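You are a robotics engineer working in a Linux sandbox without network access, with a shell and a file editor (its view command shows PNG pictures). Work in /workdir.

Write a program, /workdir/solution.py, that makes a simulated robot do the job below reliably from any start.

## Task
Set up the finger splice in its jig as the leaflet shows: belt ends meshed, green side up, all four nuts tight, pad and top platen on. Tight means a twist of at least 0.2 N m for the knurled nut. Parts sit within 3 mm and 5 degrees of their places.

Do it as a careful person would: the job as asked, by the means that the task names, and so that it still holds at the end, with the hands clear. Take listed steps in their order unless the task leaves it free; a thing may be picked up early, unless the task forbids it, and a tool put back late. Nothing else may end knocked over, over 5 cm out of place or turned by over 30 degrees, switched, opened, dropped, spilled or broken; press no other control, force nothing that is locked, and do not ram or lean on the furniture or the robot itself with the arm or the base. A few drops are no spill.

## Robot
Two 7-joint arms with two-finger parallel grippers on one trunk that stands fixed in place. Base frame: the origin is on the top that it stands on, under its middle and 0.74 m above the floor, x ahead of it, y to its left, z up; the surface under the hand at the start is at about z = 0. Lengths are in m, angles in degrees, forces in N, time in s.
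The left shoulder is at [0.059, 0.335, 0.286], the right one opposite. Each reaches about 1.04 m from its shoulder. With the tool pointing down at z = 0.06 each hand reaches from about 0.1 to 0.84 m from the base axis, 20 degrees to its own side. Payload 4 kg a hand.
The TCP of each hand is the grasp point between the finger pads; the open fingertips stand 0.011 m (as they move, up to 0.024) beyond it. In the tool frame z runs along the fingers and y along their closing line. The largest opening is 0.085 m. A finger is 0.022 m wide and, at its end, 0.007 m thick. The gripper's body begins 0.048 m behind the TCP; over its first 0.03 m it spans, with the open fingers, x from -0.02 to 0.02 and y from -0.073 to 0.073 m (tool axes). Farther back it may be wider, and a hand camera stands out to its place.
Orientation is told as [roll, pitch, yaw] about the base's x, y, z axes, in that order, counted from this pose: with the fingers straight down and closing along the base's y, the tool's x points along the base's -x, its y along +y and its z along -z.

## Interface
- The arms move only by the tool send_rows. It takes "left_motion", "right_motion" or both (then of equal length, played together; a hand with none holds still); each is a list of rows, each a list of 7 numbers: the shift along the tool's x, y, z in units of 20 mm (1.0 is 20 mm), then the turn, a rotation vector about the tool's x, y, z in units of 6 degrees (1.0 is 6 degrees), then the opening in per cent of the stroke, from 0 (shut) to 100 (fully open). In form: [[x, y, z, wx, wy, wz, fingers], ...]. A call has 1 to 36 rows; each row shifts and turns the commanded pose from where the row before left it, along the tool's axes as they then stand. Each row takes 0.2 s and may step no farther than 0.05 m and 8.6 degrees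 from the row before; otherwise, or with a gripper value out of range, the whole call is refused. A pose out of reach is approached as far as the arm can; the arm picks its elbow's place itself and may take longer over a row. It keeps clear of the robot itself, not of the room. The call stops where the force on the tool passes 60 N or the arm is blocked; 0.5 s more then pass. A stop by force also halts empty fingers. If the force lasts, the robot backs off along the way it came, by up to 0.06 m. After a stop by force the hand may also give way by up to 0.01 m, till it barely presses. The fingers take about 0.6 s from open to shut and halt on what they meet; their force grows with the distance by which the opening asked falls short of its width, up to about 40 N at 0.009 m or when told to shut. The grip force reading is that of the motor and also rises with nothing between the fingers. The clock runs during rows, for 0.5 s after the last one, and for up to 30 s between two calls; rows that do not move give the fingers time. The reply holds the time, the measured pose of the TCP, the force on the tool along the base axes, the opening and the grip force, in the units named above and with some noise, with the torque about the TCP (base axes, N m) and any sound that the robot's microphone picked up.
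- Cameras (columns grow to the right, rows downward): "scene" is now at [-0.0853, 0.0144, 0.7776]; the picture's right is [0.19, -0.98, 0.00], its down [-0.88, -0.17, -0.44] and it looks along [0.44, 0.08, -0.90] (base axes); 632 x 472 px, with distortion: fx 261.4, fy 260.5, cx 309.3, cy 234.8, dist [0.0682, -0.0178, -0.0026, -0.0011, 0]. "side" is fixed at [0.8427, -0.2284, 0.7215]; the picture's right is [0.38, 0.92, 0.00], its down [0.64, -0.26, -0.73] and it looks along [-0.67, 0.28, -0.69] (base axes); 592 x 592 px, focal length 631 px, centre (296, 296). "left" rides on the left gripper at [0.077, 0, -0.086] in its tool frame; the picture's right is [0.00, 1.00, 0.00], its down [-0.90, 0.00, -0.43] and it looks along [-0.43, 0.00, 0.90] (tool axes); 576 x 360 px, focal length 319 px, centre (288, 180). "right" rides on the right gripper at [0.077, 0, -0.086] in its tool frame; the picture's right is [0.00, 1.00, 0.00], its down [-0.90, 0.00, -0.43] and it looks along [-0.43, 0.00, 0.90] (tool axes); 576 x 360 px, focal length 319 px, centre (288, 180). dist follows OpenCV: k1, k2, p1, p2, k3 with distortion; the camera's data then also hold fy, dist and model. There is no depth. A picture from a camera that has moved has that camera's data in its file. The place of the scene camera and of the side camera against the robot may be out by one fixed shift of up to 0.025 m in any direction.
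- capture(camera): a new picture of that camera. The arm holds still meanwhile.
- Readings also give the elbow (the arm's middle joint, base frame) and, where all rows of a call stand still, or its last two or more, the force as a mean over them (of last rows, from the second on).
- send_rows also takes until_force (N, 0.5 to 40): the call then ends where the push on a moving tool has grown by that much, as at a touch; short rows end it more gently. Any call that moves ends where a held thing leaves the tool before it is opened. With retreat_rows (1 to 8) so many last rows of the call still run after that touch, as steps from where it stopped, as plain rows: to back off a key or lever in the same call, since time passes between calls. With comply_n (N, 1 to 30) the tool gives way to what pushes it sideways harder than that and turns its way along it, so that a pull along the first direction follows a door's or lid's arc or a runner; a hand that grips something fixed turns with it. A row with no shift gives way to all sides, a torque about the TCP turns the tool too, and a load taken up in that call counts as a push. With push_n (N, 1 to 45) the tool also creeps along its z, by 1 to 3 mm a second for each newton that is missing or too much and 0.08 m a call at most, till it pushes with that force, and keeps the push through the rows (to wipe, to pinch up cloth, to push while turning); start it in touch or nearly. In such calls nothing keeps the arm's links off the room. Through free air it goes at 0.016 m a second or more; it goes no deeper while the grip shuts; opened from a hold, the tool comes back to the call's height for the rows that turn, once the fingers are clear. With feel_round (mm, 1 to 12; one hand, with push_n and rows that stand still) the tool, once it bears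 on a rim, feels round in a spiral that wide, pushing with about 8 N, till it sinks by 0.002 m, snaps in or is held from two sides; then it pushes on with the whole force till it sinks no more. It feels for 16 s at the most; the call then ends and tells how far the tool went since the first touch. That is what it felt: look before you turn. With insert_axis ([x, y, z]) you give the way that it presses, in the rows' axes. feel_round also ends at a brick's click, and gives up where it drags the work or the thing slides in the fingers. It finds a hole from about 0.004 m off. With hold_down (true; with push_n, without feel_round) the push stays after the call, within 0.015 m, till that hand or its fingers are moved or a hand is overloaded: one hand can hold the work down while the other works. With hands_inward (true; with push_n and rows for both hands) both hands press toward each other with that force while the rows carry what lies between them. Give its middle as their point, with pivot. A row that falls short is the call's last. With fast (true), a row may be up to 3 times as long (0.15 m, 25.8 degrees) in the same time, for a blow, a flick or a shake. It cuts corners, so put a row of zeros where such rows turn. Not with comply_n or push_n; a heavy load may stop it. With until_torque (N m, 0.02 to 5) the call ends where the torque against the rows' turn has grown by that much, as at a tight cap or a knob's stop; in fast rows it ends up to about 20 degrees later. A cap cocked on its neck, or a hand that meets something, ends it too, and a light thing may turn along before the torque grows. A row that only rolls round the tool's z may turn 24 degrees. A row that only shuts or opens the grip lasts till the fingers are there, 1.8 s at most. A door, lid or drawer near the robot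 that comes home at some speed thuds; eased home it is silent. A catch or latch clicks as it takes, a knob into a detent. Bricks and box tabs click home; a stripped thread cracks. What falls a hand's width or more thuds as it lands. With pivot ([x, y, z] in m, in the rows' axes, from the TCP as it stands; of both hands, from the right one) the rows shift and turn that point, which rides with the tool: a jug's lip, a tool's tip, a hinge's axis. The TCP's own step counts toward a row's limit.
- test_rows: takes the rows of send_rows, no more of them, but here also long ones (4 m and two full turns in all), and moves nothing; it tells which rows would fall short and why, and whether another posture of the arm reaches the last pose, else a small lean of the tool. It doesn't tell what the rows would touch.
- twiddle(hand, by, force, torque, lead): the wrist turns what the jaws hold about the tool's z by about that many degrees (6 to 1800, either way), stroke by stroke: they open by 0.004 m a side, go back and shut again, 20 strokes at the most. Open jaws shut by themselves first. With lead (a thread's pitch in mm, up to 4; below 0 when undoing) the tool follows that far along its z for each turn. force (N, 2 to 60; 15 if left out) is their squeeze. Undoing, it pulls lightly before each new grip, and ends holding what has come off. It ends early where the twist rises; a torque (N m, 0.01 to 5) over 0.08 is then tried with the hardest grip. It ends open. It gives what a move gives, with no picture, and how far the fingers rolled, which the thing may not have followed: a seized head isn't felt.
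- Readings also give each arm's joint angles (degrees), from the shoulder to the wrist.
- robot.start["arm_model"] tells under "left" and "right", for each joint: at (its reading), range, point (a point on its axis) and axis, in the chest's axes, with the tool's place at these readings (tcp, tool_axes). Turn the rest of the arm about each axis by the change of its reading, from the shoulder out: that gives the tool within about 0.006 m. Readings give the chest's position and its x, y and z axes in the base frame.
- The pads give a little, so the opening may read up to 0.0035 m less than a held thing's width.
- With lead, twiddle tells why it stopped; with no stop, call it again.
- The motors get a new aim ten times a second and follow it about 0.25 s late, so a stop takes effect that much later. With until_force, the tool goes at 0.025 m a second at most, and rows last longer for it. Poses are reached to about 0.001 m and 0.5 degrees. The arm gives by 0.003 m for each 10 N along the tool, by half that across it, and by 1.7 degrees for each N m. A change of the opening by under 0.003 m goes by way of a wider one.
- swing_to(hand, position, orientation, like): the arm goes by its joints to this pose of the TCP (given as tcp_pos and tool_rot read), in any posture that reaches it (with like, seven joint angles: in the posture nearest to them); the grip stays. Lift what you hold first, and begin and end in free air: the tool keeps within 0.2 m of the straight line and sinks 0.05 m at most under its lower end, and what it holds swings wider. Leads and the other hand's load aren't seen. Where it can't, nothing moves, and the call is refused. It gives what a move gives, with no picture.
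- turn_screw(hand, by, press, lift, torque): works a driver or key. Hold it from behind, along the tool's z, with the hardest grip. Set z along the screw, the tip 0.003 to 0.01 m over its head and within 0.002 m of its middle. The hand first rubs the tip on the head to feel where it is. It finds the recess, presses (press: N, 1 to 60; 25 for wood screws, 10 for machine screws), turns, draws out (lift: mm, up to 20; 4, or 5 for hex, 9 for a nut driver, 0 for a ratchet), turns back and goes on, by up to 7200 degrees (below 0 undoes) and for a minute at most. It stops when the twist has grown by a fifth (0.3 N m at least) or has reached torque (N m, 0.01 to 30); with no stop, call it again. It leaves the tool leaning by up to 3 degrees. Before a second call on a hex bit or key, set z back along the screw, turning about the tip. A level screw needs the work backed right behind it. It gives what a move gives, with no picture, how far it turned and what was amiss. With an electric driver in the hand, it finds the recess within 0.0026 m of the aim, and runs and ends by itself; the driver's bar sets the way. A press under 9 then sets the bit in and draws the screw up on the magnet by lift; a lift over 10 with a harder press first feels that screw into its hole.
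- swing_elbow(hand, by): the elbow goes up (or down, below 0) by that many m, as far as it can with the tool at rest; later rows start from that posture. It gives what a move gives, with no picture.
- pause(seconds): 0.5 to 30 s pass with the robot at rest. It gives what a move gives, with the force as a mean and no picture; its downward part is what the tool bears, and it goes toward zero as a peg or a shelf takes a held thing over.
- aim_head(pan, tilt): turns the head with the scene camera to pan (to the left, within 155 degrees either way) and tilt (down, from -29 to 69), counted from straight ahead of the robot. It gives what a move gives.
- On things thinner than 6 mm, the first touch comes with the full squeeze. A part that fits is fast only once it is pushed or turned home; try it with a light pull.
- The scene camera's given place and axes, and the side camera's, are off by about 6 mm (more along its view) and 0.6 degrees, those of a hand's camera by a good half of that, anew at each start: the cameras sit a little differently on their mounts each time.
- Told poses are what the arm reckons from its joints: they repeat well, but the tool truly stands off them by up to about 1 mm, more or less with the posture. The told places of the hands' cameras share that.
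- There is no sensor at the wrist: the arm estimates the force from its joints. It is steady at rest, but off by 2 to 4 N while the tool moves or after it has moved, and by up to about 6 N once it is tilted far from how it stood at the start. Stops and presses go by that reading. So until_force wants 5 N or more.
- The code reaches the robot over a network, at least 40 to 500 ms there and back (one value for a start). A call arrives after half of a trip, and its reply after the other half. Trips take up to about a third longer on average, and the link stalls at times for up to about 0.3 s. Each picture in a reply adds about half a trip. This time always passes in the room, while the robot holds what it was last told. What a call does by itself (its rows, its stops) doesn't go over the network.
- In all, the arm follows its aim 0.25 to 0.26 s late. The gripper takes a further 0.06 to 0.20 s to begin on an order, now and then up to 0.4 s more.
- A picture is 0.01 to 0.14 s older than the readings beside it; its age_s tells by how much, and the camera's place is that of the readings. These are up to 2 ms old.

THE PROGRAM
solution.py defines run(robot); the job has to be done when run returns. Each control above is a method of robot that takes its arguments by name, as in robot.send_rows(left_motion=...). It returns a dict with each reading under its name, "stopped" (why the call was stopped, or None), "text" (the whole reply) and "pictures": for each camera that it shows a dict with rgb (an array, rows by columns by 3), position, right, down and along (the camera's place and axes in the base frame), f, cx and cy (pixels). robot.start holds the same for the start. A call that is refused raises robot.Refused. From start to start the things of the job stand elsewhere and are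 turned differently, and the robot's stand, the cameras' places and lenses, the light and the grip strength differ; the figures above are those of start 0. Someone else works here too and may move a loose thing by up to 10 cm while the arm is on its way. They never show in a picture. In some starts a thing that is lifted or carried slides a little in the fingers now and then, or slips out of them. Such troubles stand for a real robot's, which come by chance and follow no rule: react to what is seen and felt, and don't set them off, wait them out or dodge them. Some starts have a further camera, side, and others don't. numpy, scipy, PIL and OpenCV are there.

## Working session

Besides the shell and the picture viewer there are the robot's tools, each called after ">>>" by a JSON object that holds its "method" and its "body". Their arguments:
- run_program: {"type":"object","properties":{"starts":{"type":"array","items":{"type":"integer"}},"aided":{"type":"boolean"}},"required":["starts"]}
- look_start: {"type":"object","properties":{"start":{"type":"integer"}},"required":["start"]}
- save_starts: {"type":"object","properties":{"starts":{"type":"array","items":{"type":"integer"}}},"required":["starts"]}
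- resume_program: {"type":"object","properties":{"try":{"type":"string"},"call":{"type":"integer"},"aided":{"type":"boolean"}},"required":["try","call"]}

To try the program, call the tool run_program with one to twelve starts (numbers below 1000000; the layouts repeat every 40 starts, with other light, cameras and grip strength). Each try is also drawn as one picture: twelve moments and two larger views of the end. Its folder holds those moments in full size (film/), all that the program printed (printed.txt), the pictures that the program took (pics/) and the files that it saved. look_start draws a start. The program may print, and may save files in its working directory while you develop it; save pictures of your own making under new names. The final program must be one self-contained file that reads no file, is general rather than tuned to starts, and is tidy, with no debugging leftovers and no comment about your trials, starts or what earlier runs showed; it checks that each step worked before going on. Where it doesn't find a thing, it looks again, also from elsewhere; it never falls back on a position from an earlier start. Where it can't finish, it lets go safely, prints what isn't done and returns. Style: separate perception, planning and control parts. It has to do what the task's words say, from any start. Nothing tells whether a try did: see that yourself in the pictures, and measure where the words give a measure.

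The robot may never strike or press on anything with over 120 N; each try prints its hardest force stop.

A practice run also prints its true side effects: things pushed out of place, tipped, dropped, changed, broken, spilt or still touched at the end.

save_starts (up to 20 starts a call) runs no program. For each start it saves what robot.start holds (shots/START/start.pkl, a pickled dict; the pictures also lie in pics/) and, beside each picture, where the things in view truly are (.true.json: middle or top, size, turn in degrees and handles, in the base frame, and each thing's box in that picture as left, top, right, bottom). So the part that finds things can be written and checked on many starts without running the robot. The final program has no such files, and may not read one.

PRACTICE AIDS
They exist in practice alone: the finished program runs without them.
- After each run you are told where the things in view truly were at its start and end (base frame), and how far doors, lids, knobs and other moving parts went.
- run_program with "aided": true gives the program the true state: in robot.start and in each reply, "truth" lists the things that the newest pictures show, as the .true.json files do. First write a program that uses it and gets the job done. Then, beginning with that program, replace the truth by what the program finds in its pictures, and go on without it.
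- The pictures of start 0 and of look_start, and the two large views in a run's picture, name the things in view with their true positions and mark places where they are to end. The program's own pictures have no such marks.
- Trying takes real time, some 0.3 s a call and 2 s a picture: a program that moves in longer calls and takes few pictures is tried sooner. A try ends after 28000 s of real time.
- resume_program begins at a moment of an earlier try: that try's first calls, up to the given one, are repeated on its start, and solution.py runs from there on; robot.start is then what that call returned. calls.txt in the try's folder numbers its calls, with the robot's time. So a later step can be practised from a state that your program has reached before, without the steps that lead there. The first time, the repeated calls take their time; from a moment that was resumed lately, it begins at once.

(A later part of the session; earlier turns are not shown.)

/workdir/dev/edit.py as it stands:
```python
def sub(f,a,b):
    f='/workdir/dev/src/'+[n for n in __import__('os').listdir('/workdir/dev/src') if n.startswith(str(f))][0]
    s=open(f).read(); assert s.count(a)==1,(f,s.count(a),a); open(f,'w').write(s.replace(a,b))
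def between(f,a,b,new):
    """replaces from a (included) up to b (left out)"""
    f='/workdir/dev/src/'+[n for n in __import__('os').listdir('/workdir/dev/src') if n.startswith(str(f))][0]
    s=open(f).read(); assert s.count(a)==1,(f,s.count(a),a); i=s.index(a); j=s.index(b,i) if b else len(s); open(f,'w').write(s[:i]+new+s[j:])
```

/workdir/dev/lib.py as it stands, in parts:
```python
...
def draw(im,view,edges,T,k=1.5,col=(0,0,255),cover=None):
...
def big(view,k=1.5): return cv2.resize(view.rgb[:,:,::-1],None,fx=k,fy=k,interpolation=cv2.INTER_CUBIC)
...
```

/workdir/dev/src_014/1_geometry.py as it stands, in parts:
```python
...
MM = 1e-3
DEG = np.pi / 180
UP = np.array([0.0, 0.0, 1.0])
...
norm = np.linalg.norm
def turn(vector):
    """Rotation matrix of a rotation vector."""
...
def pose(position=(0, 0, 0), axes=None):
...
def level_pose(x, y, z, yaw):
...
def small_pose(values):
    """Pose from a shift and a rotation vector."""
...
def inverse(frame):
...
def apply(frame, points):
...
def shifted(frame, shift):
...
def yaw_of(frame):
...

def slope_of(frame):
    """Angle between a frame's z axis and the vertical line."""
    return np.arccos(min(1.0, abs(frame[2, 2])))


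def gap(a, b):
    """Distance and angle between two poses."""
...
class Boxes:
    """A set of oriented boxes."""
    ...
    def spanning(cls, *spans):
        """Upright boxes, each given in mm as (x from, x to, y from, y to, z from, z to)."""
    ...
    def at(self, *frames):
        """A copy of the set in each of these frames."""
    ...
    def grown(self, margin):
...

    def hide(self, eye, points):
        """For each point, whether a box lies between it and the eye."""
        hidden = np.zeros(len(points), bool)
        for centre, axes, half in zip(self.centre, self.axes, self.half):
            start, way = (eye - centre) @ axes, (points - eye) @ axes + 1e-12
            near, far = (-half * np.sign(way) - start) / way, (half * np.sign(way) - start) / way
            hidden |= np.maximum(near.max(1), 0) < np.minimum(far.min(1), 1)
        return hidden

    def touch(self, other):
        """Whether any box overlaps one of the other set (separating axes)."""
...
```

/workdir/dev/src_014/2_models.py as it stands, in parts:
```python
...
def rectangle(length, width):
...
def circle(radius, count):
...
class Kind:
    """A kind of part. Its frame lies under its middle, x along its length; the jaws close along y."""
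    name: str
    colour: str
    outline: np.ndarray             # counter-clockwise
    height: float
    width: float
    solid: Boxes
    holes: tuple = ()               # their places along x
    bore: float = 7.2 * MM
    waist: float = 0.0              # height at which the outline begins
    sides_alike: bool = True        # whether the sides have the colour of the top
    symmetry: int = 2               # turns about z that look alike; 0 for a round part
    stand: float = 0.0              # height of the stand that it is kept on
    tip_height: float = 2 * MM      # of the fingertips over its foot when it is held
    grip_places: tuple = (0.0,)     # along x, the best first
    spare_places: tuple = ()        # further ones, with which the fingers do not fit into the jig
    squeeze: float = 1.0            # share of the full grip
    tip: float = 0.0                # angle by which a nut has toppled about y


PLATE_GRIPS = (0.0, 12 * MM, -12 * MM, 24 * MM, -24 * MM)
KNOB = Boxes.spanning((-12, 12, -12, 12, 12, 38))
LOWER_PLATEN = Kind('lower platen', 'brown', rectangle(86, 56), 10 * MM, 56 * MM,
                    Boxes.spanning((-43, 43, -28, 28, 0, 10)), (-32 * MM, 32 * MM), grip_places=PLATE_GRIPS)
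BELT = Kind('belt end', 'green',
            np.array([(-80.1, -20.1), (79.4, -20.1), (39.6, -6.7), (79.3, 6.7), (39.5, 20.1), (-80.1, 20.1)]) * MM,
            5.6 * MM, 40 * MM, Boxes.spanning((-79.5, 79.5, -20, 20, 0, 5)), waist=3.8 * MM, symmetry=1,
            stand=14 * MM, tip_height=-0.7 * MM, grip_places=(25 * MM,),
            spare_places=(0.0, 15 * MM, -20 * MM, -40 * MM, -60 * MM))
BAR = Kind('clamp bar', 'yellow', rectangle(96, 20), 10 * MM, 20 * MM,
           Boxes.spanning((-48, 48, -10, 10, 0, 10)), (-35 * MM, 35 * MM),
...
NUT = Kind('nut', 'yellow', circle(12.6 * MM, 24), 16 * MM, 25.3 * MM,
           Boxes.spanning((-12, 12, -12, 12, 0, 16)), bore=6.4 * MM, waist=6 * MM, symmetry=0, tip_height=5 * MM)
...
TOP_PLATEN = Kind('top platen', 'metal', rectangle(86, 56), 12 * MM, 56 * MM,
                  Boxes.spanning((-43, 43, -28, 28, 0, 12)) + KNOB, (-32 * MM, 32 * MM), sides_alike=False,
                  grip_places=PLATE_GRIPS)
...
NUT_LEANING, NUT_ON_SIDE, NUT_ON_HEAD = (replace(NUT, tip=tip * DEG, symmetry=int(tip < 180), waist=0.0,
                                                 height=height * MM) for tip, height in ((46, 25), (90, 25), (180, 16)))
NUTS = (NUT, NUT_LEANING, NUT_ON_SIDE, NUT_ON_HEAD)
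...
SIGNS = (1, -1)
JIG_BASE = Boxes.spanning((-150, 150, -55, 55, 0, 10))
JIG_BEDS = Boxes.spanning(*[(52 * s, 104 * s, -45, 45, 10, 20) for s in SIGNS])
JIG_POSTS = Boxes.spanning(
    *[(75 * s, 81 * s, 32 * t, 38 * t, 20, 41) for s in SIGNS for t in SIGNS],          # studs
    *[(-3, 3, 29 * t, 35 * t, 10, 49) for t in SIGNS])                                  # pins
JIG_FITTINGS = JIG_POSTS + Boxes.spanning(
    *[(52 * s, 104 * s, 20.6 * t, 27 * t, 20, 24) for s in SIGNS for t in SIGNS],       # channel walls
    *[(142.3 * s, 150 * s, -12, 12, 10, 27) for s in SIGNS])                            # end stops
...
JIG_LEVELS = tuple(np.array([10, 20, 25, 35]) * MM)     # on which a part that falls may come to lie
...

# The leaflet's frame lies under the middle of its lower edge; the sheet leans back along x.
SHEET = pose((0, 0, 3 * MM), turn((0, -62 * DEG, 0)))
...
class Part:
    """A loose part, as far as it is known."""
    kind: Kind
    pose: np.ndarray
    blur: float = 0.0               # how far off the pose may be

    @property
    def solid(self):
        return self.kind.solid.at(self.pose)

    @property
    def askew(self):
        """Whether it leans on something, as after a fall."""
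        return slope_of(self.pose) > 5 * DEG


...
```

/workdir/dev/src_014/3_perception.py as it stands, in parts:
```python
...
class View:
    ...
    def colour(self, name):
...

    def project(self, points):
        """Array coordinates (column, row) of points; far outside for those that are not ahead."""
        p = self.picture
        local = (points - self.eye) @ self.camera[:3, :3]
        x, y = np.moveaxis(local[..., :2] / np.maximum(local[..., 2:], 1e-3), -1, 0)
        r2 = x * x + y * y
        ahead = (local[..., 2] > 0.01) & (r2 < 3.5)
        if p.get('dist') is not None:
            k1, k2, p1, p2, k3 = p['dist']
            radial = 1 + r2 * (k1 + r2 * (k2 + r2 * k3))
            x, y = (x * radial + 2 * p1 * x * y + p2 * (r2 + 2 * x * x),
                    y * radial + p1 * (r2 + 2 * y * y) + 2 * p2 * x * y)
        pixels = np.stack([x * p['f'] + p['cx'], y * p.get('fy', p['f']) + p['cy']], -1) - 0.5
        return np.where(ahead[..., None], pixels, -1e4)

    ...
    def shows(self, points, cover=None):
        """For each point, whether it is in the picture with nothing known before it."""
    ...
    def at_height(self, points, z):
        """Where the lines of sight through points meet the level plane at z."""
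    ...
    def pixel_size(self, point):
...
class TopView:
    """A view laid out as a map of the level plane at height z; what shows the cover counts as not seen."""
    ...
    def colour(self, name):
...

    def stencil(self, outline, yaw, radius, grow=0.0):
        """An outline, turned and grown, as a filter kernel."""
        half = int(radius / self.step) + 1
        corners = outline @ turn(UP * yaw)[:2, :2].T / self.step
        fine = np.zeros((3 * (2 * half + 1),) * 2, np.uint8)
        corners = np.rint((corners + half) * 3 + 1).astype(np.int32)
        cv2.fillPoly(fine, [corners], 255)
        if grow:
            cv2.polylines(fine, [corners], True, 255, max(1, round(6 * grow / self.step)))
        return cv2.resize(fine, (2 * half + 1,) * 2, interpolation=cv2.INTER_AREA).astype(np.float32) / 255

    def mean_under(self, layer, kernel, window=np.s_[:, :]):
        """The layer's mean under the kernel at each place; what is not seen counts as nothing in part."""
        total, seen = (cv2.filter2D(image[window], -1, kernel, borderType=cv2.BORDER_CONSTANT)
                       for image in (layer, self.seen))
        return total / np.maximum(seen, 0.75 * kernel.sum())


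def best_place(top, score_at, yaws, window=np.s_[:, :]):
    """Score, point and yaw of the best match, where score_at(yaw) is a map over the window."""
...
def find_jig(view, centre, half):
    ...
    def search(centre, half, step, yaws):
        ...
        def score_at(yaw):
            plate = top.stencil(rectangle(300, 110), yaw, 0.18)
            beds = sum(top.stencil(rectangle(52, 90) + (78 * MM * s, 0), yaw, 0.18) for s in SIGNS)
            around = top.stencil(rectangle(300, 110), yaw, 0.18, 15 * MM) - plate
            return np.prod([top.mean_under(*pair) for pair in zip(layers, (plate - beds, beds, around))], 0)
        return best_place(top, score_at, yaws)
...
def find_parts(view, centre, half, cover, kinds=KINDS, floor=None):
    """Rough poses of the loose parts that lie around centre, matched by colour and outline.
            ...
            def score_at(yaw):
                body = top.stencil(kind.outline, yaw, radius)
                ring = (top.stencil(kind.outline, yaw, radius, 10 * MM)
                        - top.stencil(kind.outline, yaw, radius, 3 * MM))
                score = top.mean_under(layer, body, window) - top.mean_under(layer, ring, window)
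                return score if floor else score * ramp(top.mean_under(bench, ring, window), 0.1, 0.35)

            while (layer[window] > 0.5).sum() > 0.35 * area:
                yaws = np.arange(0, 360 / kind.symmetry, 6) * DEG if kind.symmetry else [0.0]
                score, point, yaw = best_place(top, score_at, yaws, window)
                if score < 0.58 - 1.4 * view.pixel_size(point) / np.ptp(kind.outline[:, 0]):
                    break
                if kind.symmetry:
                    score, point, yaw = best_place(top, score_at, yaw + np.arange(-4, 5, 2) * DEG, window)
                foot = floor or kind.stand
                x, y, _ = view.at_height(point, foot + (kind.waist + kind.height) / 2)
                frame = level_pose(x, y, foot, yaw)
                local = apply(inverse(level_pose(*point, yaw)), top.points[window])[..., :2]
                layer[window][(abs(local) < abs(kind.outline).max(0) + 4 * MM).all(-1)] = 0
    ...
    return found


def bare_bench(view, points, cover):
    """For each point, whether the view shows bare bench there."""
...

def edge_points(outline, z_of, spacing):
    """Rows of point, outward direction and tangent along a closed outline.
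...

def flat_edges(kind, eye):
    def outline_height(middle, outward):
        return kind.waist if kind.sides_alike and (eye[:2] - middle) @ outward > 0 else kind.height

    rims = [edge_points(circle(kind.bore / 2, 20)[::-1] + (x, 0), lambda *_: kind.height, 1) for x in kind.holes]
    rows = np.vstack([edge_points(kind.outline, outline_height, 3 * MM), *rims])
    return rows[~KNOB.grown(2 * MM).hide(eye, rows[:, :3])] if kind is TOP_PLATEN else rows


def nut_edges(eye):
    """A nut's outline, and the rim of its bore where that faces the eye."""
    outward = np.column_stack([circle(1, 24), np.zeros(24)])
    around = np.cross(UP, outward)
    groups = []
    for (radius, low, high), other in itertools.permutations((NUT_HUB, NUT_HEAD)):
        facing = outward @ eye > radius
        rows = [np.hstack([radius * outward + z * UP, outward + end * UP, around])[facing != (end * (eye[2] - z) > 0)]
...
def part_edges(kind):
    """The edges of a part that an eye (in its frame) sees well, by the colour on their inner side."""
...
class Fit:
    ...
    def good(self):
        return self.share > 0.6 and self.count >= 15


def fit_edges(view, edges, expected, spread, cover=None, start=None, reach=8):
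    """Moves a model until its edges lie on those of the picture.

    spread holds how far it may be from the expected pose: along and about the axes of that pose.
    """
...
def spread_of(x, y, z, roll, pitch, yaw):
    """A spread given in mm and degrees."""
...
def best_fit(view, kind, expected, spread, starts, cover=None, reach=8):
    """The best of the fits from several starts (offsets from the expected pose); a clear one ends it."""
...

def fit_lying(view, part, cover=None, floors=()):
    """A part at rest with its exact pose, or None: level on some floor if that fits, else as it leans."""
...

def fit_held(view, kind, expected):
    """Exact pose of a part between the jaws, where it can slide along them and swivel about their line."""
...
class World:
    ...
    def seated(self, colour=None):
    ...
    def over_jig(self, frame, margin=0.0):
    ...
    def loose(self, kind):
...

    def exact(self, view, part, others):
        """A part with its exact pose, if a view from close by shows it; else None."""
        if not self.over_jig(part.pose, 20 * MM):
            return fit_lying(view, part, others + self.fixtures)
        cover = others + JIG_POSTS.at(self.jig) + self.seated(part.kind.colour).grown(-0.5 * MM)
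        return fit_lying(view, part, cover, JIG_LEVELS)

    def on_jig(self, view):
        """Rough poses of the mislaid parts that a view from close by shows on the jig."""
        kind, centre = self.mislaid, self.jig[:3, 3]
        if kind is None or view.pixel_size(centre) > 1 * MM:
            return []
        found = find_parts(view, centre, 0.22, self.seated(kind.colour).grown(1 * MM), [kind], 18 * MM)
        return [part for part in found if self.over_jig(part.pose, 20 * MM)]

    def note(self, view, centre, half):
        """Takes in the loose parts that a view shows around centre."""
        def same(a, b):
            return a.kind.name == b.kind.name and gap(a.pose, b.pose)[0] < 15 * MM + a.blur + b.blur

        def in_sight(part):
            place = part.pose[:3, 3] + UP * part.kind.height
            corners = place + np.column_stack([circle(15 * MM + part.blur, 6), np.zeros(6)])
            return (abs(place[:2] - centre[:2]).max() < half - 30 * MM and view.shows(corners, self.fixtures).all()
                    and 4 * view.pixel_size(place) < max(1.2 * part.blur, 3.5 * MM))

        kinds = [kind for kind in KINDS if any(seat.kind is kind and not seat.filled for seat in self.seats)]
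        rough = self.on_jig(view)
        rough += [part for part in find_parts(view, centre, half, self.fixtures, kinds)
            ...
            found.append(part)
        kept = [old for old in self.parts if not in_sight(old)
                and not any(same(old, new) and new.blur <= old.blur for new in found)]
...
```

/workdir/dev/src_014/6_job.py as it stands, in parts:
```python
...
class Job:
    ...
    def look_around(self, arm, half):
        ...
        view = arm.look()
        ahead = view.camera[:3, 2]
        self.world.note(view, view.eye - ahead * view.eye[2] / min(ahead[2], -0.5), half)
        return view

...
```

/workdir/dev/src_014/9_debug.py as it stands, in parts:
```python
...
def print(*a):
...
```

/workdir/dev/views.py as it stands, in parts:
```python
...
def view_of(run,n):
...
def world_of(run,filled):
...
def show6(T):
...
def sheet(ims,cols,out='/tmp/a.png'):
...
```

View /tmp/a.png

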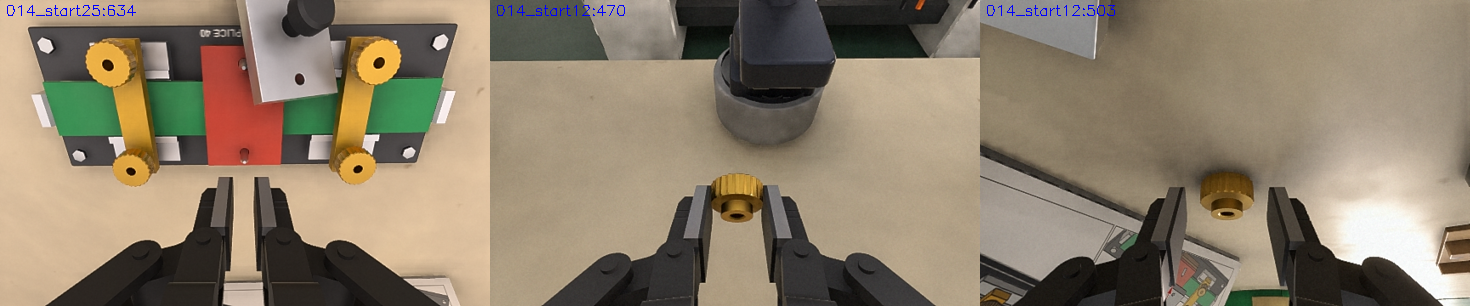

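```bash
cd /workdir/dev; python3 - <<'E'
from edit import *
sub(1,'''    def hide(self, eye, points):''','''    def in_front(self, eye):
        """A small copy close to the eye, which hides all that is seen before or behind the set."""
        return Boxes(eye + 0.1 * (self.centre - eye), self.axes, 0.1 * self.half)

    def hide(self, eye, points):''')
sub(1,'''def slope_of(frame):''','''def levelled(frame):
    return level_pose(*frame[:3, 3], yaw_of(frame))


def slope_of(frame):''')
sub(2,'''# The leaflet's frame lies''','''BENCH = Boxes.spanning((-1000, 2000, -2000, 2000, -200, 0))

# The leaflet's frame lies''')
sub(2,'''    tip: float = 0.0                # angle by which a nut has toppled about y
''','''    tip: float = 0.0                # angle by which a nut has toppled about y

    @property
    def middle(self):
        return UP * (self.waist + self.height) / 2

    @cached_property
    def faces(self):
        """The corners of each face of the outline's prism."""
        low, high = (np.insert(self.outline, 2, z, 1) for z in (self.waist, self.height))
        sides = np.stack([low, np.roll(low, 1, 0), np.roll(high, 1, 0), high], 1)
        return [high, *sides] if self.sides_alike else [high]
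''')
sub(2,'''    def solid(self):
        return self.kind.solid.at(self.pose)
''','''    def solid(self):
        return self.kind.solid.at(self.pose)

    @property
    def middle(self):
        return apply(self.pose, self.kind.middle)
''')
between(3,'''    def stencil(self, outline, yaw, radius, grow=0.0):''','''    def mean_under(''','''    def stencil(self, polygons, yaw, radius, grow=0.0):
        """Polygons, turned and grown, as a filter kernel."""
        half = int(radius / self.step) + 1
        fine = np.zeros((3 * (2 * half + 1),) * 2, np.uint8)
        scale = 3 * turn(UP * yaw)[:2, :2].T / self.step
        for polygon in polygons:
            corners = np.rint(polygon @ scale + 3 * half + 1).astype(np.int32)
            cv2.fillPoly(fine, [corners], 255)
            if grow:
                cv2.polylines(fine, [corners], True, 255, max(1, round(6 * grow / self.step)))
        return cv2.resize(fine, (2 * half + 1,) * 2, interpolation=cv2.INTER_AREA).astype(np.float32) / 255

    def contrast(self, layer, polygons, yaw, radius, window=np.s_[:, :]):
        """At each place, by how much the layer is stronger under a shape than round it. Also gives that ring."""
        body, inner, outer = (self.stencil(polygons, yaw, radius, grow * MM) for grow in (0, 3, 10))
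        return self.mean_under(layer, body, window) - self.mean_under(layer, outer - inner, window), outer - inner

''')
sub(3,'''            plate = top.stencil(rectangle(300, 110), yaw, 0.18)
            beds = sum(top.stencil(rectangle(52, 90) + (78 * MM * s, 0), yaw, 0.18) for s in SIGNS)
            around = top.stencil(rectangle(300, 110), yaw, 0.18, 15 * MM) - plate
''','''            plate = top.stencil([rectangle(300, 110)], yaw, 0.18)
            beds = top.stencil([rectangle(52, 90) + (78 * MM * s, 0) for s in SIGNS], yaw, 0.18)
            around = top.stencil([rectangle(300, 110)], yaw, 0.18, 15 * MM) - plate
''')
sub(3,'''                body = top.stencil(kind.outline, yaw, radius)
                ring = (top.stencil(kind.outline, yaw, radius, 10 * MM)
                        - top.stencil(kind.outline, yaw, radius, 3 * MM))
                score = top.mean_under(layer, body, window) - top.mean_under(layer, ring, window)
''','''                score, ring = top.contrast(layer, [kind.outline], yaw, radius, window)
''')
sub(3,"x, y, _ = view.at_height(point, foot + (kind.waist + kind.height) / 2)","x, y, _ = view.at_height(point, foot + kind.middle[2])")
sub(3,'''def bare_bench(''','''def find_patches(view, kind, cover):
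    """Rough places for a flat part that may lie any way: the large patches of its colour."""
    top = TopView(view, view.aim, 0.22, 20 * MM, 2.5 * MM, cover)
    mask = (top.colour(kind.colour) > 0.5).astype(np.uint8)
    count, labels = cv2.connectedComponents(cv2.morphologyEx(mask, cv2.MORPH_OPEN, np.ones((2, 2))))
    patches = sorted((top.points[labels == k] for k in range(1, count)), key=len, reverse=True)
    area = cv2.contourArea((kind.outline / top.step).astype(np.float32))
    return [Part(kind, pose(patch.mean(0)), 3 * MM) for patch in patches[:3] if 0.15 * area < len(patch) < 2 * area]


def tumbled_poses(view, part, cover):
    """The poses, tilted in any way, in which a flat part's silhouette best matches the picture near its place."""
    kind, middle = part.kind, part.middle
    radius = 1.3 * norm(kind.outline, axis=1).max() + 12 * MM
    top = TopView(view, middle, 1.3 * radius, middle[2], 3 * MM, cover)
    layer = top.colour(kind.colour)

    def match(angles):
        frame = pose(middle, Rotation.from_euler('xyz', angles, degrees=True).as_matrix()) @ pose(-kind.middle)
        faces = [(view.at_height(apply(frame, face), middle[2]) - middle)[:, :2] for face in kind.faces]
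        if apply(inverse(frame), view.eye)[2] < 0:
            return 0.0, angles, frame
        score, point, _ = best_place(top, lambda yaw: top.contrast(layer, faces, yaw, radius)[0], [0.0])
        return score, angles, shifted(frame, point - middle)

    def best(all_angles, count):
        return sorted(map(match, all_angles), key=lambda result: -result[0])[:count]

    turns = itertools.product((0, 30, -30, 55, -55, 85, -85), (0, 30, -30), range(0, 360 // kind.symmetry, 12))
    nudges = np.array(list(itertools.product((0, 10, -10), (0, 12, -12), (0, 4, -4))))
    results = [best(angles + nudges, 1)[0] for _, angles, _ in best(turns, 12)]
    return [frame for score, _, frame in results if score > 0.35]


def bare_bench(''')
sub(3,'''    def project(self, points):''','''    @property
    def aim(self):
        """The spot of the bench that the camera points at."""
        ahead = self.camera[:3, 2]
        return (self.eye - ahead * self.eye[2] / min(ahead[2], -0.5)) * (1, 1, 0)

    def project(self, points):''')
sub(6,'''        ahead = view.camera[:3, 2]
        self.world.note(view, view.eye - ahead * view.eye[2] / min(ahead[2], -0.5), half)
''','''        self.world.note(view, view.aim, half)
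''')
between(3,'''def flat_edges(kind, eye):''','''def nut_edges(''','''def flat_edges(kind, eye):
    """A flat part's outline, and the rims of its holes where they face the eye."""
    facing = np.sign(eye[2] - kind.middle[2])
    near, far = (kind.height, kind.waist) if facing > 0 else (kind.waist, kind.height)
    rows = edge_points(kind.outline, lambda *_: near, 3 * MM)
    front = ((eye - rows[:, :3]) * rows[:, 3:6]).sum(1) > 0
    rows[:, 5] = np.where(front, -facing, facing)
    if kind.sides_alike:
        rows[front, 2] = far
    if abs(eye[2]) > 0.4 * norm(eye[:2]):
        rims = [edge_points(circle(kind.bore / 2, 20)[::-1] + (x, 0), lambda *_: near, 1) for x in kind.holes]
        rows = np.vstack([rows, *rims])
    return rows[~KNOB.grown(2 * MM).hide(eye, rows[:, :3])] if kind is TOP_PLATEN else rows


''')
sub(3,'''        return self.share > 0.6 and self.count >= 15
''','''        return self.share > 0.6 and self.count >= 15

    @property
    def score(self):
        """The number of edge points that were found, less that of those that were not."""
        return self.count * (2 - 1 / self.share) if self.good else 0.0
''')
between(3,'''def fit_lying(''','''def fit_held(''','''def fit_level(view, part, cover, floors, possible):
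    """The kind and the fit of a part as if it rested on one of these level floors."""
    def fits(kinds, yaws):
        for kind, floor in itertools.product(kinds, floors):
            x, y, _ = view.at_height(part.middle, floor + kind.middle[2])
            fit = best_fit(view, kind, level_pose(x, y, floor, yaw_of(part.pose)),
                           spread_of(10, 10, 0.1, 0.1, 0.1, 200 if kind.tip else 10),
                           [level_pose(0, 0, 0, yaw * DEG) for yaw in yaws], cover)
            yield kind, fit if possible(fit) else Fit(fit.pose, 0.0, 0)

    def merit(option):
        kind, fit = option
        return fit.good * (fit.share - 0.05 * (kind.tip > 0))

    surroundings = part.middle + np.column_stack([circle(17 * MM, 8), np.zeros(8)])
    any_way_up = part.kind in NUTS and part.blur and view.shows(surroundings).all()
    best = max(fits((NUT, NUT_ON_HEAD) if any_way_up else (part.kind,), [0]), key=merit)
    if any_way_up and merit(best) < 0.8:
        best = max([best, *fits((NUT_LEANING, NUT_ON_SIDE), range(-165, 180, 30))], key=merit)
    return best


def fit_leaning(view, kind, starts, cover, possible):
    """The best fit of a part that may lean in any way, from these poses."""
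    best = Fit(pose(), 0.0, 0)
    for start in starts:
        fit = best_fit(view, kind, start, spread_of(10, 10, 15, 20, 20, 10), [pose()], cover, 10)
        if fit.score > best.score and possible(fit):
            best = fit
    return best


def fit_lying(view, part, cover, ground, floors=(), tumbled=False):
    """A part at rest with its exact pose, or None: level on some floor if that fits, else as it leans.

    It cannot reach into the ground. Only a part that may have tumbled is tried in every tilt.
    """
    def possible(fit):
        return not part.kind.solid.at(fit.pose).grown(-2 * MM).touch(ground)

    kind, level = fit_level(view, part, cover, {0.0, part.kind.stand, part.pose[2, 3], *floors}, possible)
    if not part.askew and (level.share > 0.85 or kind in NUTS and not floors):
        return Part(kind, level.pose) if level.good else None
    starts = [part.pose]
    if not part.askew:
        starts += [level.pose @ small_pose(spread_of(0, 0, 5, *angles, 0))
                   for angles in ((0, 0), (18, 0), (-18, 0), (0, 12), (0, -12))]
    leaning = fit_leaning(view, kind, starts, cover, possible)
    if tumbled and part.blur and kind not in NUTS:
        starts = [shifted(frame, (view.eye - part.middle) * nearer)
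                  for frame in tumbled_poses(view, part, cover) for nearer in (-0.06, 0, 0.06, 0.12)]
        leaning = max(leaning, fit_leaning(view, kind, starts, cover, possible), key=lambda fit: fit.score)
    if leaning.score > level.score * (1 if part.askew else 1.3):
        return Part(kind, leaning.pose)
    return Part(kind, level.pose) if level.good else None


''')
between(3,'''    def exact(self, view, part, others):''','''    def note(self''','''    def exact(self, view, part, others):
        """A part with its exact pose, if a view from close by shows it; else None."""
        kind = part.kind
        tumbled = self.mislaid is not None and self.mislaid.name == kind.name
        ground = BENCH + (JIG_BASE + JIG_BEDS + (Boxes() if kind.holes or kind in NUTS else JIG_POSTS)).at(self.jig)
        if not self.over_jig(part.pose, 20 * MM):
            return fit_lying(view, part, others + self.fixtures, ground, (), tumbled)
        cover = others + JIG_POSTS.at(self.jig) + self.seated(kind.colour).grown(0.5 * MM).in_front(view.eye)
        return fit_lying(view, part, cover, ground, JIG_LEVELS, tumbled)

    def strays(self, view, found):
        """The mislaid parts that a view from close by shows on the jig, or tumbled, besides those found."""
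        kind, centre = self.mislaid, self.jig[:3, 3]
        if kind is None or view.pixel_size(view.aim) > 1.1 * MM:
            return []
        known = sum((part.solid for part in found if not part.blur), Boxes())
        cover = known.grown(2 * MM) + self.seated(kind.colour).grown(1 * MM) + self.leaflet_solid
        if kind is NUT:
            rough = find_parts(view, centre, 0.22, cover, [kind], 18 * MM)
            return [self.exact(view, part, known) or replace(part, blur=6 * MM)
                    for part in rough if self.over_jig(part.pose, 20 * MM)]
        if kind.colour == 'metal':
            cover += (JIG_BEDS + JIG_FITTINGS).at(self.jig).grown(1 * MM)
        return list(itertools.islice(filter(None, (self.exact(view, part, known)
                                                   for part in find_patches(view, kind, cover))), 1))

''')
between(3,'''        rough = self.on_jig(view)''','''        kept = [old''','''        rough = find_parts(view, centre, half, self.fixtures, kinds)
        found = []
        for part in rough:
            if part.blur < 3.5 * MM:
                exact = self.exact(view, part, sum((other.solid for other in rough if other is not part), Boxes()))
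                part = exact or replace(part, blur=6 * MM)
            found.append(part)
        strays = self.strays(view, found)
        found = strays + [part for part in found if not any(same(part, stray) for stray in strays)]
        if not all(part.blur for part in found):
            self.close_view = view
''')
sub(3,'''            return a.kind.name == b.kind.name and gap(a.pose, b.pose)[0] < 15 * MM + a.blur + b.blur''',
'''            reach = max(15 * MM, 0.7 * a.kind.width) + a.blur + b.blur
            return a.kind.name == b.kind.name and norm(a.middle - b.middle) < reach''')
E
cat > t_f.py <<'E'
from views import *
CASES={'a':[('014_start1',2,(156,159,163,167,176,185)),('014_start2',1,(123,126,154,163,169)),('014_start13',4,(287,290,293)),('014_start21',4,(291,294)),('014_start25',10,(628,631,634))]}
ims=[]
for run,filled,ns in CASES['a']:
    for n in ns:
        w=world_of(run,filled); v=view_of(run,n); t=time.time(); w.note(v,v.aim,0.25)
        ps=w.loose(w.mislaid); print(run,n,f'{time.time()-t:.1f}s',[(list(map(float,show6(p.pose))),p.blur) for p in ps])
        im=big(v,.65)
        for p in ps: draw(im,v,part_edges(p.kind),p.pose,.65,(0,0,255) if not p.blur else (255,0,0))
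        cv2.putText(im,f'{run}:{n}',(5,15),0,.5,(255,0,0),1); ims.append(im)
sheet(ims,4)
E
python3 - < t_f.py
```

```text
014_start1 156 7.3s [([353.0, 2.2, 40.5, -39.4, -8.7, 169.1], 0.0)]
014_start1 159 5.6s [([341.3, 3.7, 41.7, -40.2, -9.1, 169.2], 0.0)]
014_start1 163 5.6s [([340.2, 5.7, 42.9, -38.9, -8.2, 169.2], 0.0)]
014_start1 167 6.4s [([340.9, 5.4, 40.3, -37.5, -9.0, 169.3], 0.0)]
014_start1 176 5.4s [([342.5, 3.2, 43.1, -41.7, -9.3, 169.2], 0.0)]
014_start1 185 11.7s [([343.3, 4.5, 43.7, -41.0, -8.8, 169.2], 0.0)]
014_start2 123 5.4s [([375.5, 130.0, 19.4, -24.9, 9.9, -61.4], 0.0)]
014_start2 126 5.7s [([356.1, 143.8, 41.7, 100.0, -13.6, -66.1], 0.0)]
014_start2 154 5.3s []
014_start2 163 5.9s [([283.7, 90.9, 42.4, -43.8, 0.7, 131.6], 0.0)]
014_start2 169 0.1s []
014_start13 287 0.5s [([389.7, 47.0, 0.0, 0.0, 0.0, 84.3], 0.0)]
014_start13 290 5.1s [([251.7, 104.4, 40.5, -104.2, 45.4, 144.8], 0.0), ([390.4, 47.9, -0.0, -0.0, 0.0, 84.2], 0.0)]
014_start13 293 0.7s [([390.0, 46.6, -0.0, 0.0, -0.0, 84.3], 0.0)]
014_start21 291 9.1s [([282.8, -306.6, 28.6, 0.3, -33.4, 71.6], 0.0), ([272.6, -169.3, 15.7, -88.4, -8.3, 25.4], 0.0)]
014_start21 294 2.8s [([273.0, -169.4, 9.7, -91.5, -0.2, 25.7], 0.0)]
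014_start25 628 0.1s []
014_start25 631 0.1s []
014_start25 634 2.8s [([270.7, -95.5, 27.3, -26.3, -21.4, 9.9], 0.0)]
```

View /tmp/a.png

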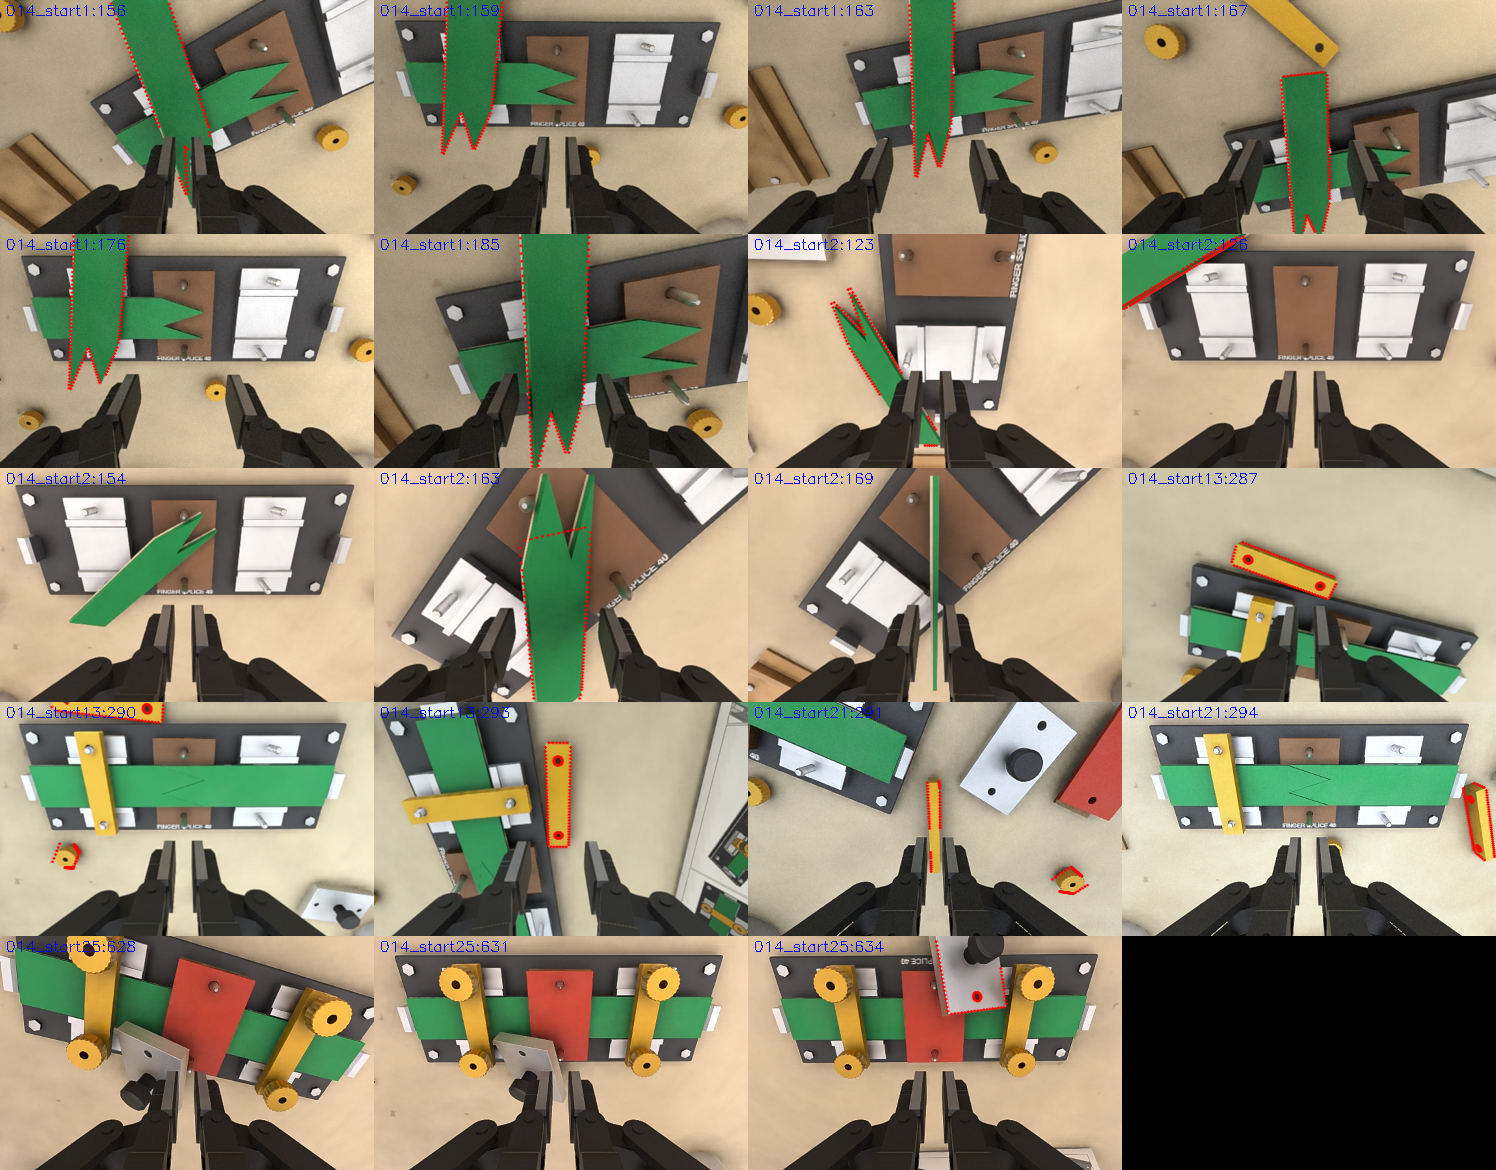

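```bash
cd /workdir/dev; python3 - <<'E'
from edit import *
sub(3,"ground = BENCH + (JIG_BASE + JIG_BEDS + (Boxes() if kind.holes or kind in NUTS else JIG_POSTS)).at(self.jig)","ground = BENCH + (JIG_BASE + JIG_BEDS).at(self.jig)")
between(3,'''        known = sum((part.solid for part in found if not part.blur), Boxes())''','''    def note(self''','''        known = sum((part.solid for part in found if not part.blur or part.kind.name != kind.name), Boxes())
        cover = known.grown(2 * MM) + self.seated(kind.colour).grown(1 * MM) + self.leaflet_solid
        if kind.colour == 'metal':
            cover += (JIG_BEDS + JIG_FITTINGS).at(self.jig).grown(1 * MM)
        if kind is NUT:
            rough = [part for part in find_parts(view, centre, 0.22, cover, [kind], 18 * MM)
                     if self.over_jig(part.pose, 20 * MM)]
        else:
            rough = find_patches(view, kind, cover)
        exact = [self.exact(view, part, known) for part in rough]
        return (list(filter(None, exact))
                or [replace(part, blur=6 * MM) for part in rough if self.over_jig(part.pose, 20 * MM)])

''')
sub(3,'''        leaning = max(leaning, fit_leaning(view, kind, starts, cover, possible), key=lambda fit: fit.score)
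''','''        leaning = max(leaning, fit_leaning(view, kind, starts, cover, possible), key=lambda fit: fit.score)
    if part.blur and leaning.count < 0.35 * len(part_edges(kind)(UP)[kind.colour]):
        return Part(kind, level.pose) if level.good else None
''')
E
python3 - < t_f.py; python3 - <<'E'
from views import *
ims=[]
for n in (628,631,634):
    v=view_of('014_start25',n)
    for c in ('metal','paper'): ims.append(cv2.resize((v.colour(c)*255).astype(np.uint8),None,fx=.65,fy=.65))
a=cv2.imread('/tmp/a.png'); b=cv2.cvtColor(np.hstack(ims[:4]),cv2.COLOR_GRAY2BGR)
cv2.imwrite('/tmp/a.png',np.vstack([a[234:],b]))
E
```

```text
014_start1 156 5.7s [([353.0, 2.2, 40.5, -39.4, -8.7, 169.1], 0.0)]
014_start1 159 10.2s [([341.3, 3.7, 41.7, -40.2, -9.1, 169.2], 0.0)]
014_start1 163 10.5s [([340.2, 5.7, 42.9, -38.9, -8.2, 169.2], 0.0), ([341.8, 5.4, 45.4, -40.1, -8.1, 169.2], 0.0)]
014_start1 167 10.1s [([340.9, 5.4, 40.3, -37.5, -9.0, 169.3], 0.0), ([269.8, 18.5, 20.0, -0.0, 0.0, -11.7], 0.0)]
014_start1 176 10.5s [([342.5, 3.2, 43.1, -41.7, -9.3, 169.2], 0.0)]
014_start1 185 9.7s [([343.3, 4.5, 43.7, -41.0, -8.8, 169.2], 0.0)]
014_start2 123 4.9s [([375.5, 130.0, 19.4, -24.9, 9.9, -61.4], 0.0)]
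014_start2 126 4.7s [([356.1, 143.8, 41.7, 100.0, -13.6, -66.1], 0.0)]
014_start2 154 5.1s [([302.5, 71.5, 37.2, 36.3, -1.7, -48.4], 0.0)]
014_start2 163 6.5s [([300.9, 71.9, 36.1, 38.5, -0.9, -48.4], 0.0)]
014_start2 169 0.1s []
014_start13 287 0.6s [([389.7, 47.0, 0.0, 0.0, 0.0, 84.3], 0.0)]
014_start13 290 0.8s [([390.4, 47.9, -0.0, -0.0, 0.0, 84.2], 0.0)]
014_start13 293 0.5s [([390.0, 46.6, -0.0, 0.0, -0.0, 84.3], 0.0)]
014_start21 291 3.4s [([272.6, -169.3, 15.7, -88.4, -8.3, 25.4], 0.0)]
014_start21 294 2.9s [([273.0, -169.4, 9.7, -91.5, -0.2, 25.7], 0.0)]
014_start25 628 0.1s []
014_start25 631 0.1s []
014_start25 634 2.7s [([270.7, -95.5, 27.3, -26.3, -21.4, 9.9], 0.0)]
```

View /tmp/a.png

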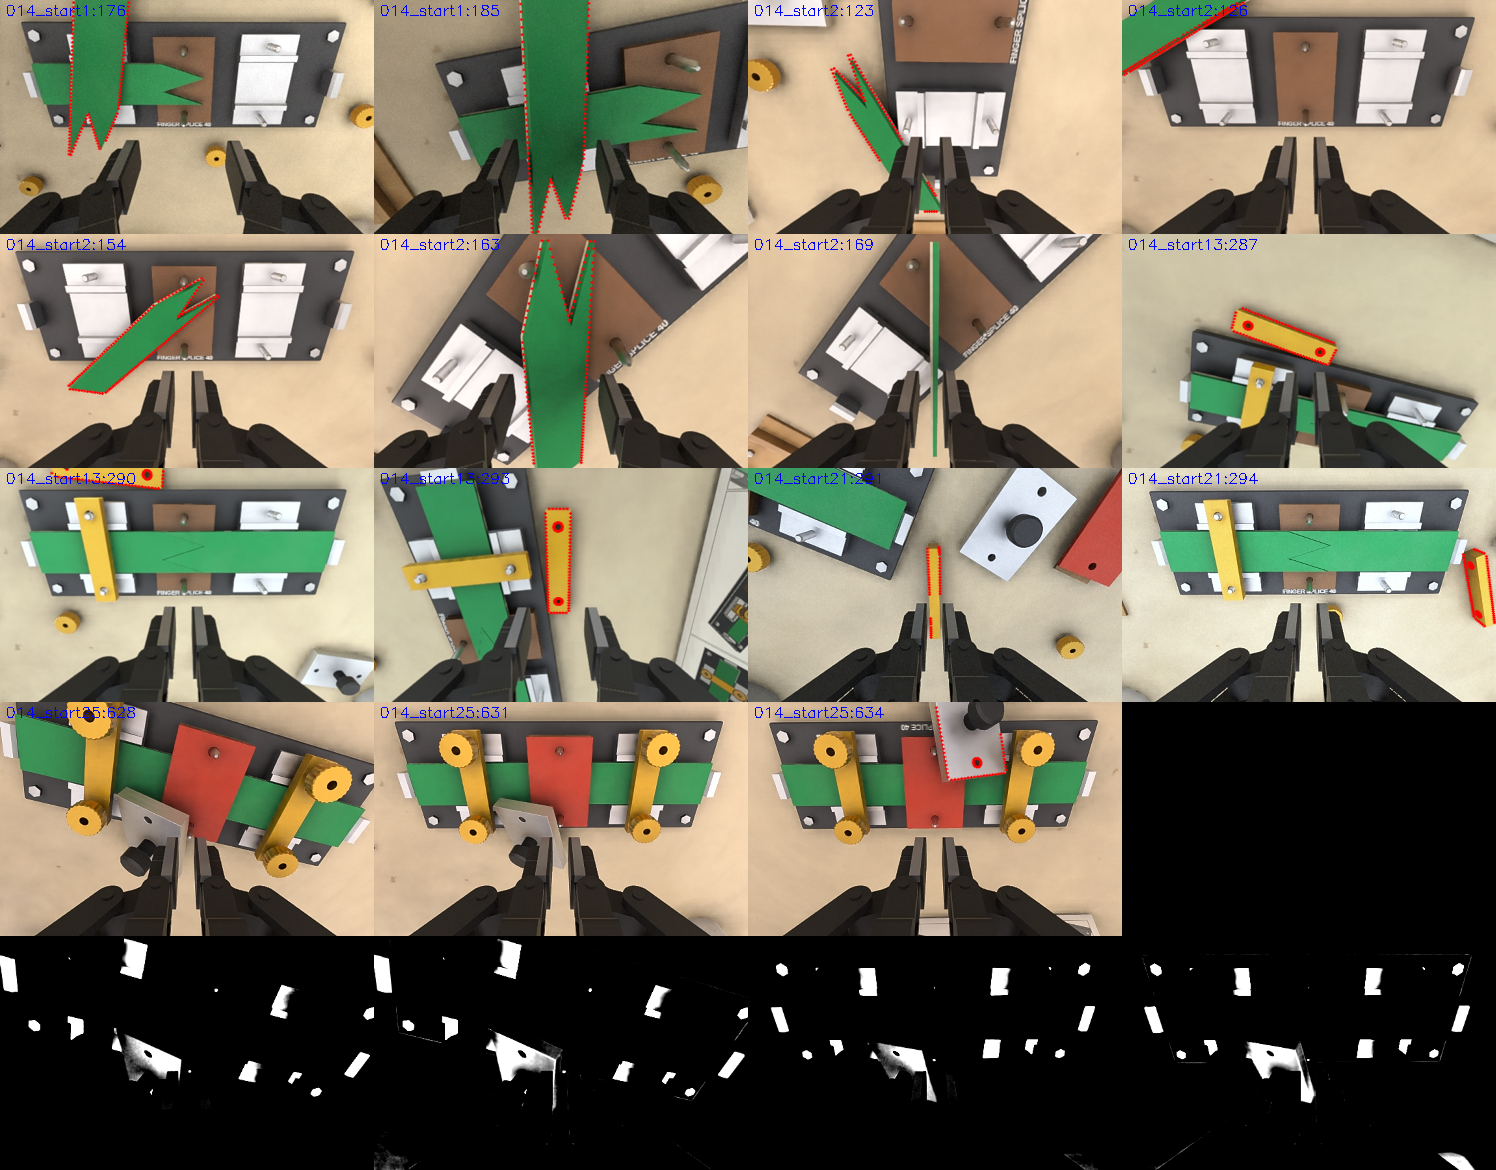

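```bash
cd /workdir/dev; python3 - <<'E'
from edit import *
sub(3,'''        exact = [self.exact(view, part, known) for part in rough]
        return (list(filter(None, exact))
                or [replace(part, blur=6 * MM) for part in rough if self.over_jig(part.pose, 20 * MM)])
''','''        exact = next(filter(None, (self.exact(view, part, known) for part in rough)), None)
        return [exact] if exact else [replace(part, blur=6 * MM) for part in rough if self.over_jig(part.pose, 20 * MM)]
''')
sub(3,"if 0.15 * area < len(patch) < 2 * area]","if 0.1 * area < len(patch) < 2 * area]")
sub(3,"    return [frame for score, _, frame in results if score > 0.35]","    print('   scores',np.round(sorted(r[0] for r in results)[::-1][:12:3],2))\n    return [frame for score, _, frame in results if score > 0.35]")
E
python3 - < t_f.py
```

```text
   scores [0.89 0.89 0.84 0.83]
014_start1 156 7.0s [([353.0, 2.2, 40.5, -39.4, -8.7, 169.1], 0.0)]
   scores [0.74 0.71 0.68 0.6 ]
014_start1 159 5.5s [([341.3, 3.7, 41.7, -40.2, -9.1, 169.2], 0.0)]
   scores [0.8  0.76 0.7  0.69]
014_start1 163 7.9s [([340.2, 5.7, 42.9, -38.9, -8.2, 169.2], 0.0)]
   scores [0.89 0.85 0.83 0.81]
014_start1 167 7.8s [([340.9, 5.4, 40.3, -37.5, -9.0, 169.3], 0.0)]
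   scores [0.76 0.71 0.7  0.62]
014_start1 176 7.0s [([342.5, 3.2, 43.1, -41.7, -9.3, 169.2], 0.0)]
   scores [0.91 0.88 0.82 0.8 ]
   scores [0.81 0.74 0.69 0.67]
014_start1 185 13.7s [([343.3, 4.5, 43.7, -41.0, -8.8, 169.2], 0.0)]
   scores [0.85 0.81 0.74 0.64]
014_start2 123 6.9s [([375.5, 130.0, 19.4, -24.9, 9.9, -61.4], 0.0)]
   scores [0.94 0.91 0.87 0.78]
014_start2 126 4.9s [([356.1, 143.8, 41.7, 100.0, -13.6, -66.1], 0.0)]
   scores [0.97 0.88 0.84 0.82]
014_start2 154 5.3s [([302.5, 71.5, 37.2, 36.3, -1.7, -48.4], 0.0)]
   scores [0.97 0.92 0.9  0.87]
014_start2 163 5.9s [([300.9, 71.9, 36.1, 38.5, -0.9, -48.4], 0.0)]
014_start2 169 0.1s []
014_start13 287 0.5s [([389.7, 47.0, 0.0, 0.0, 0.0, 84.3], 0.0)]
014_start13 290 0.7s [([390.4, 47.9, -0.0, -0.0, 0.0, 84.2], 0.0)]
014_start13 293 0.5s [([390.0, 46.6, -0.0, 0.0, -0.0, 84.3], 0.0)]
   scores [0.91 0.88 0.87 0.71]
014_start21 291 3.4s [([272.6, -169.3, 15.7, -88.4, -8.3, 25.4], 0.0)]
   scores [0.91 0.84 0.8  0.77]
014_start21 294 2.7s [([273.0, -169.4, 9.7, -91.5, -0.2, 25.7], 0.0)]
   scores [0.68 0.62 0.58 0.54]
014_start25 628 2.3s [([280.2, -85.2, 20.0, 0.0, 0.0, 0.0], 0.006)]
   scores [0.61 0.55 0.52 0.47]
014_start25 631 2.4s [([281.5, -87.7, 20.0, 0.0, 0.0, 0.0], 0.006)]
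   scores [0.74 0.73 0.72 0.7 ]
014_start25 634 2.8s [([270.7, -95.5, 27.3, -26.3, -21.4, 9.9], 0.0)]
```

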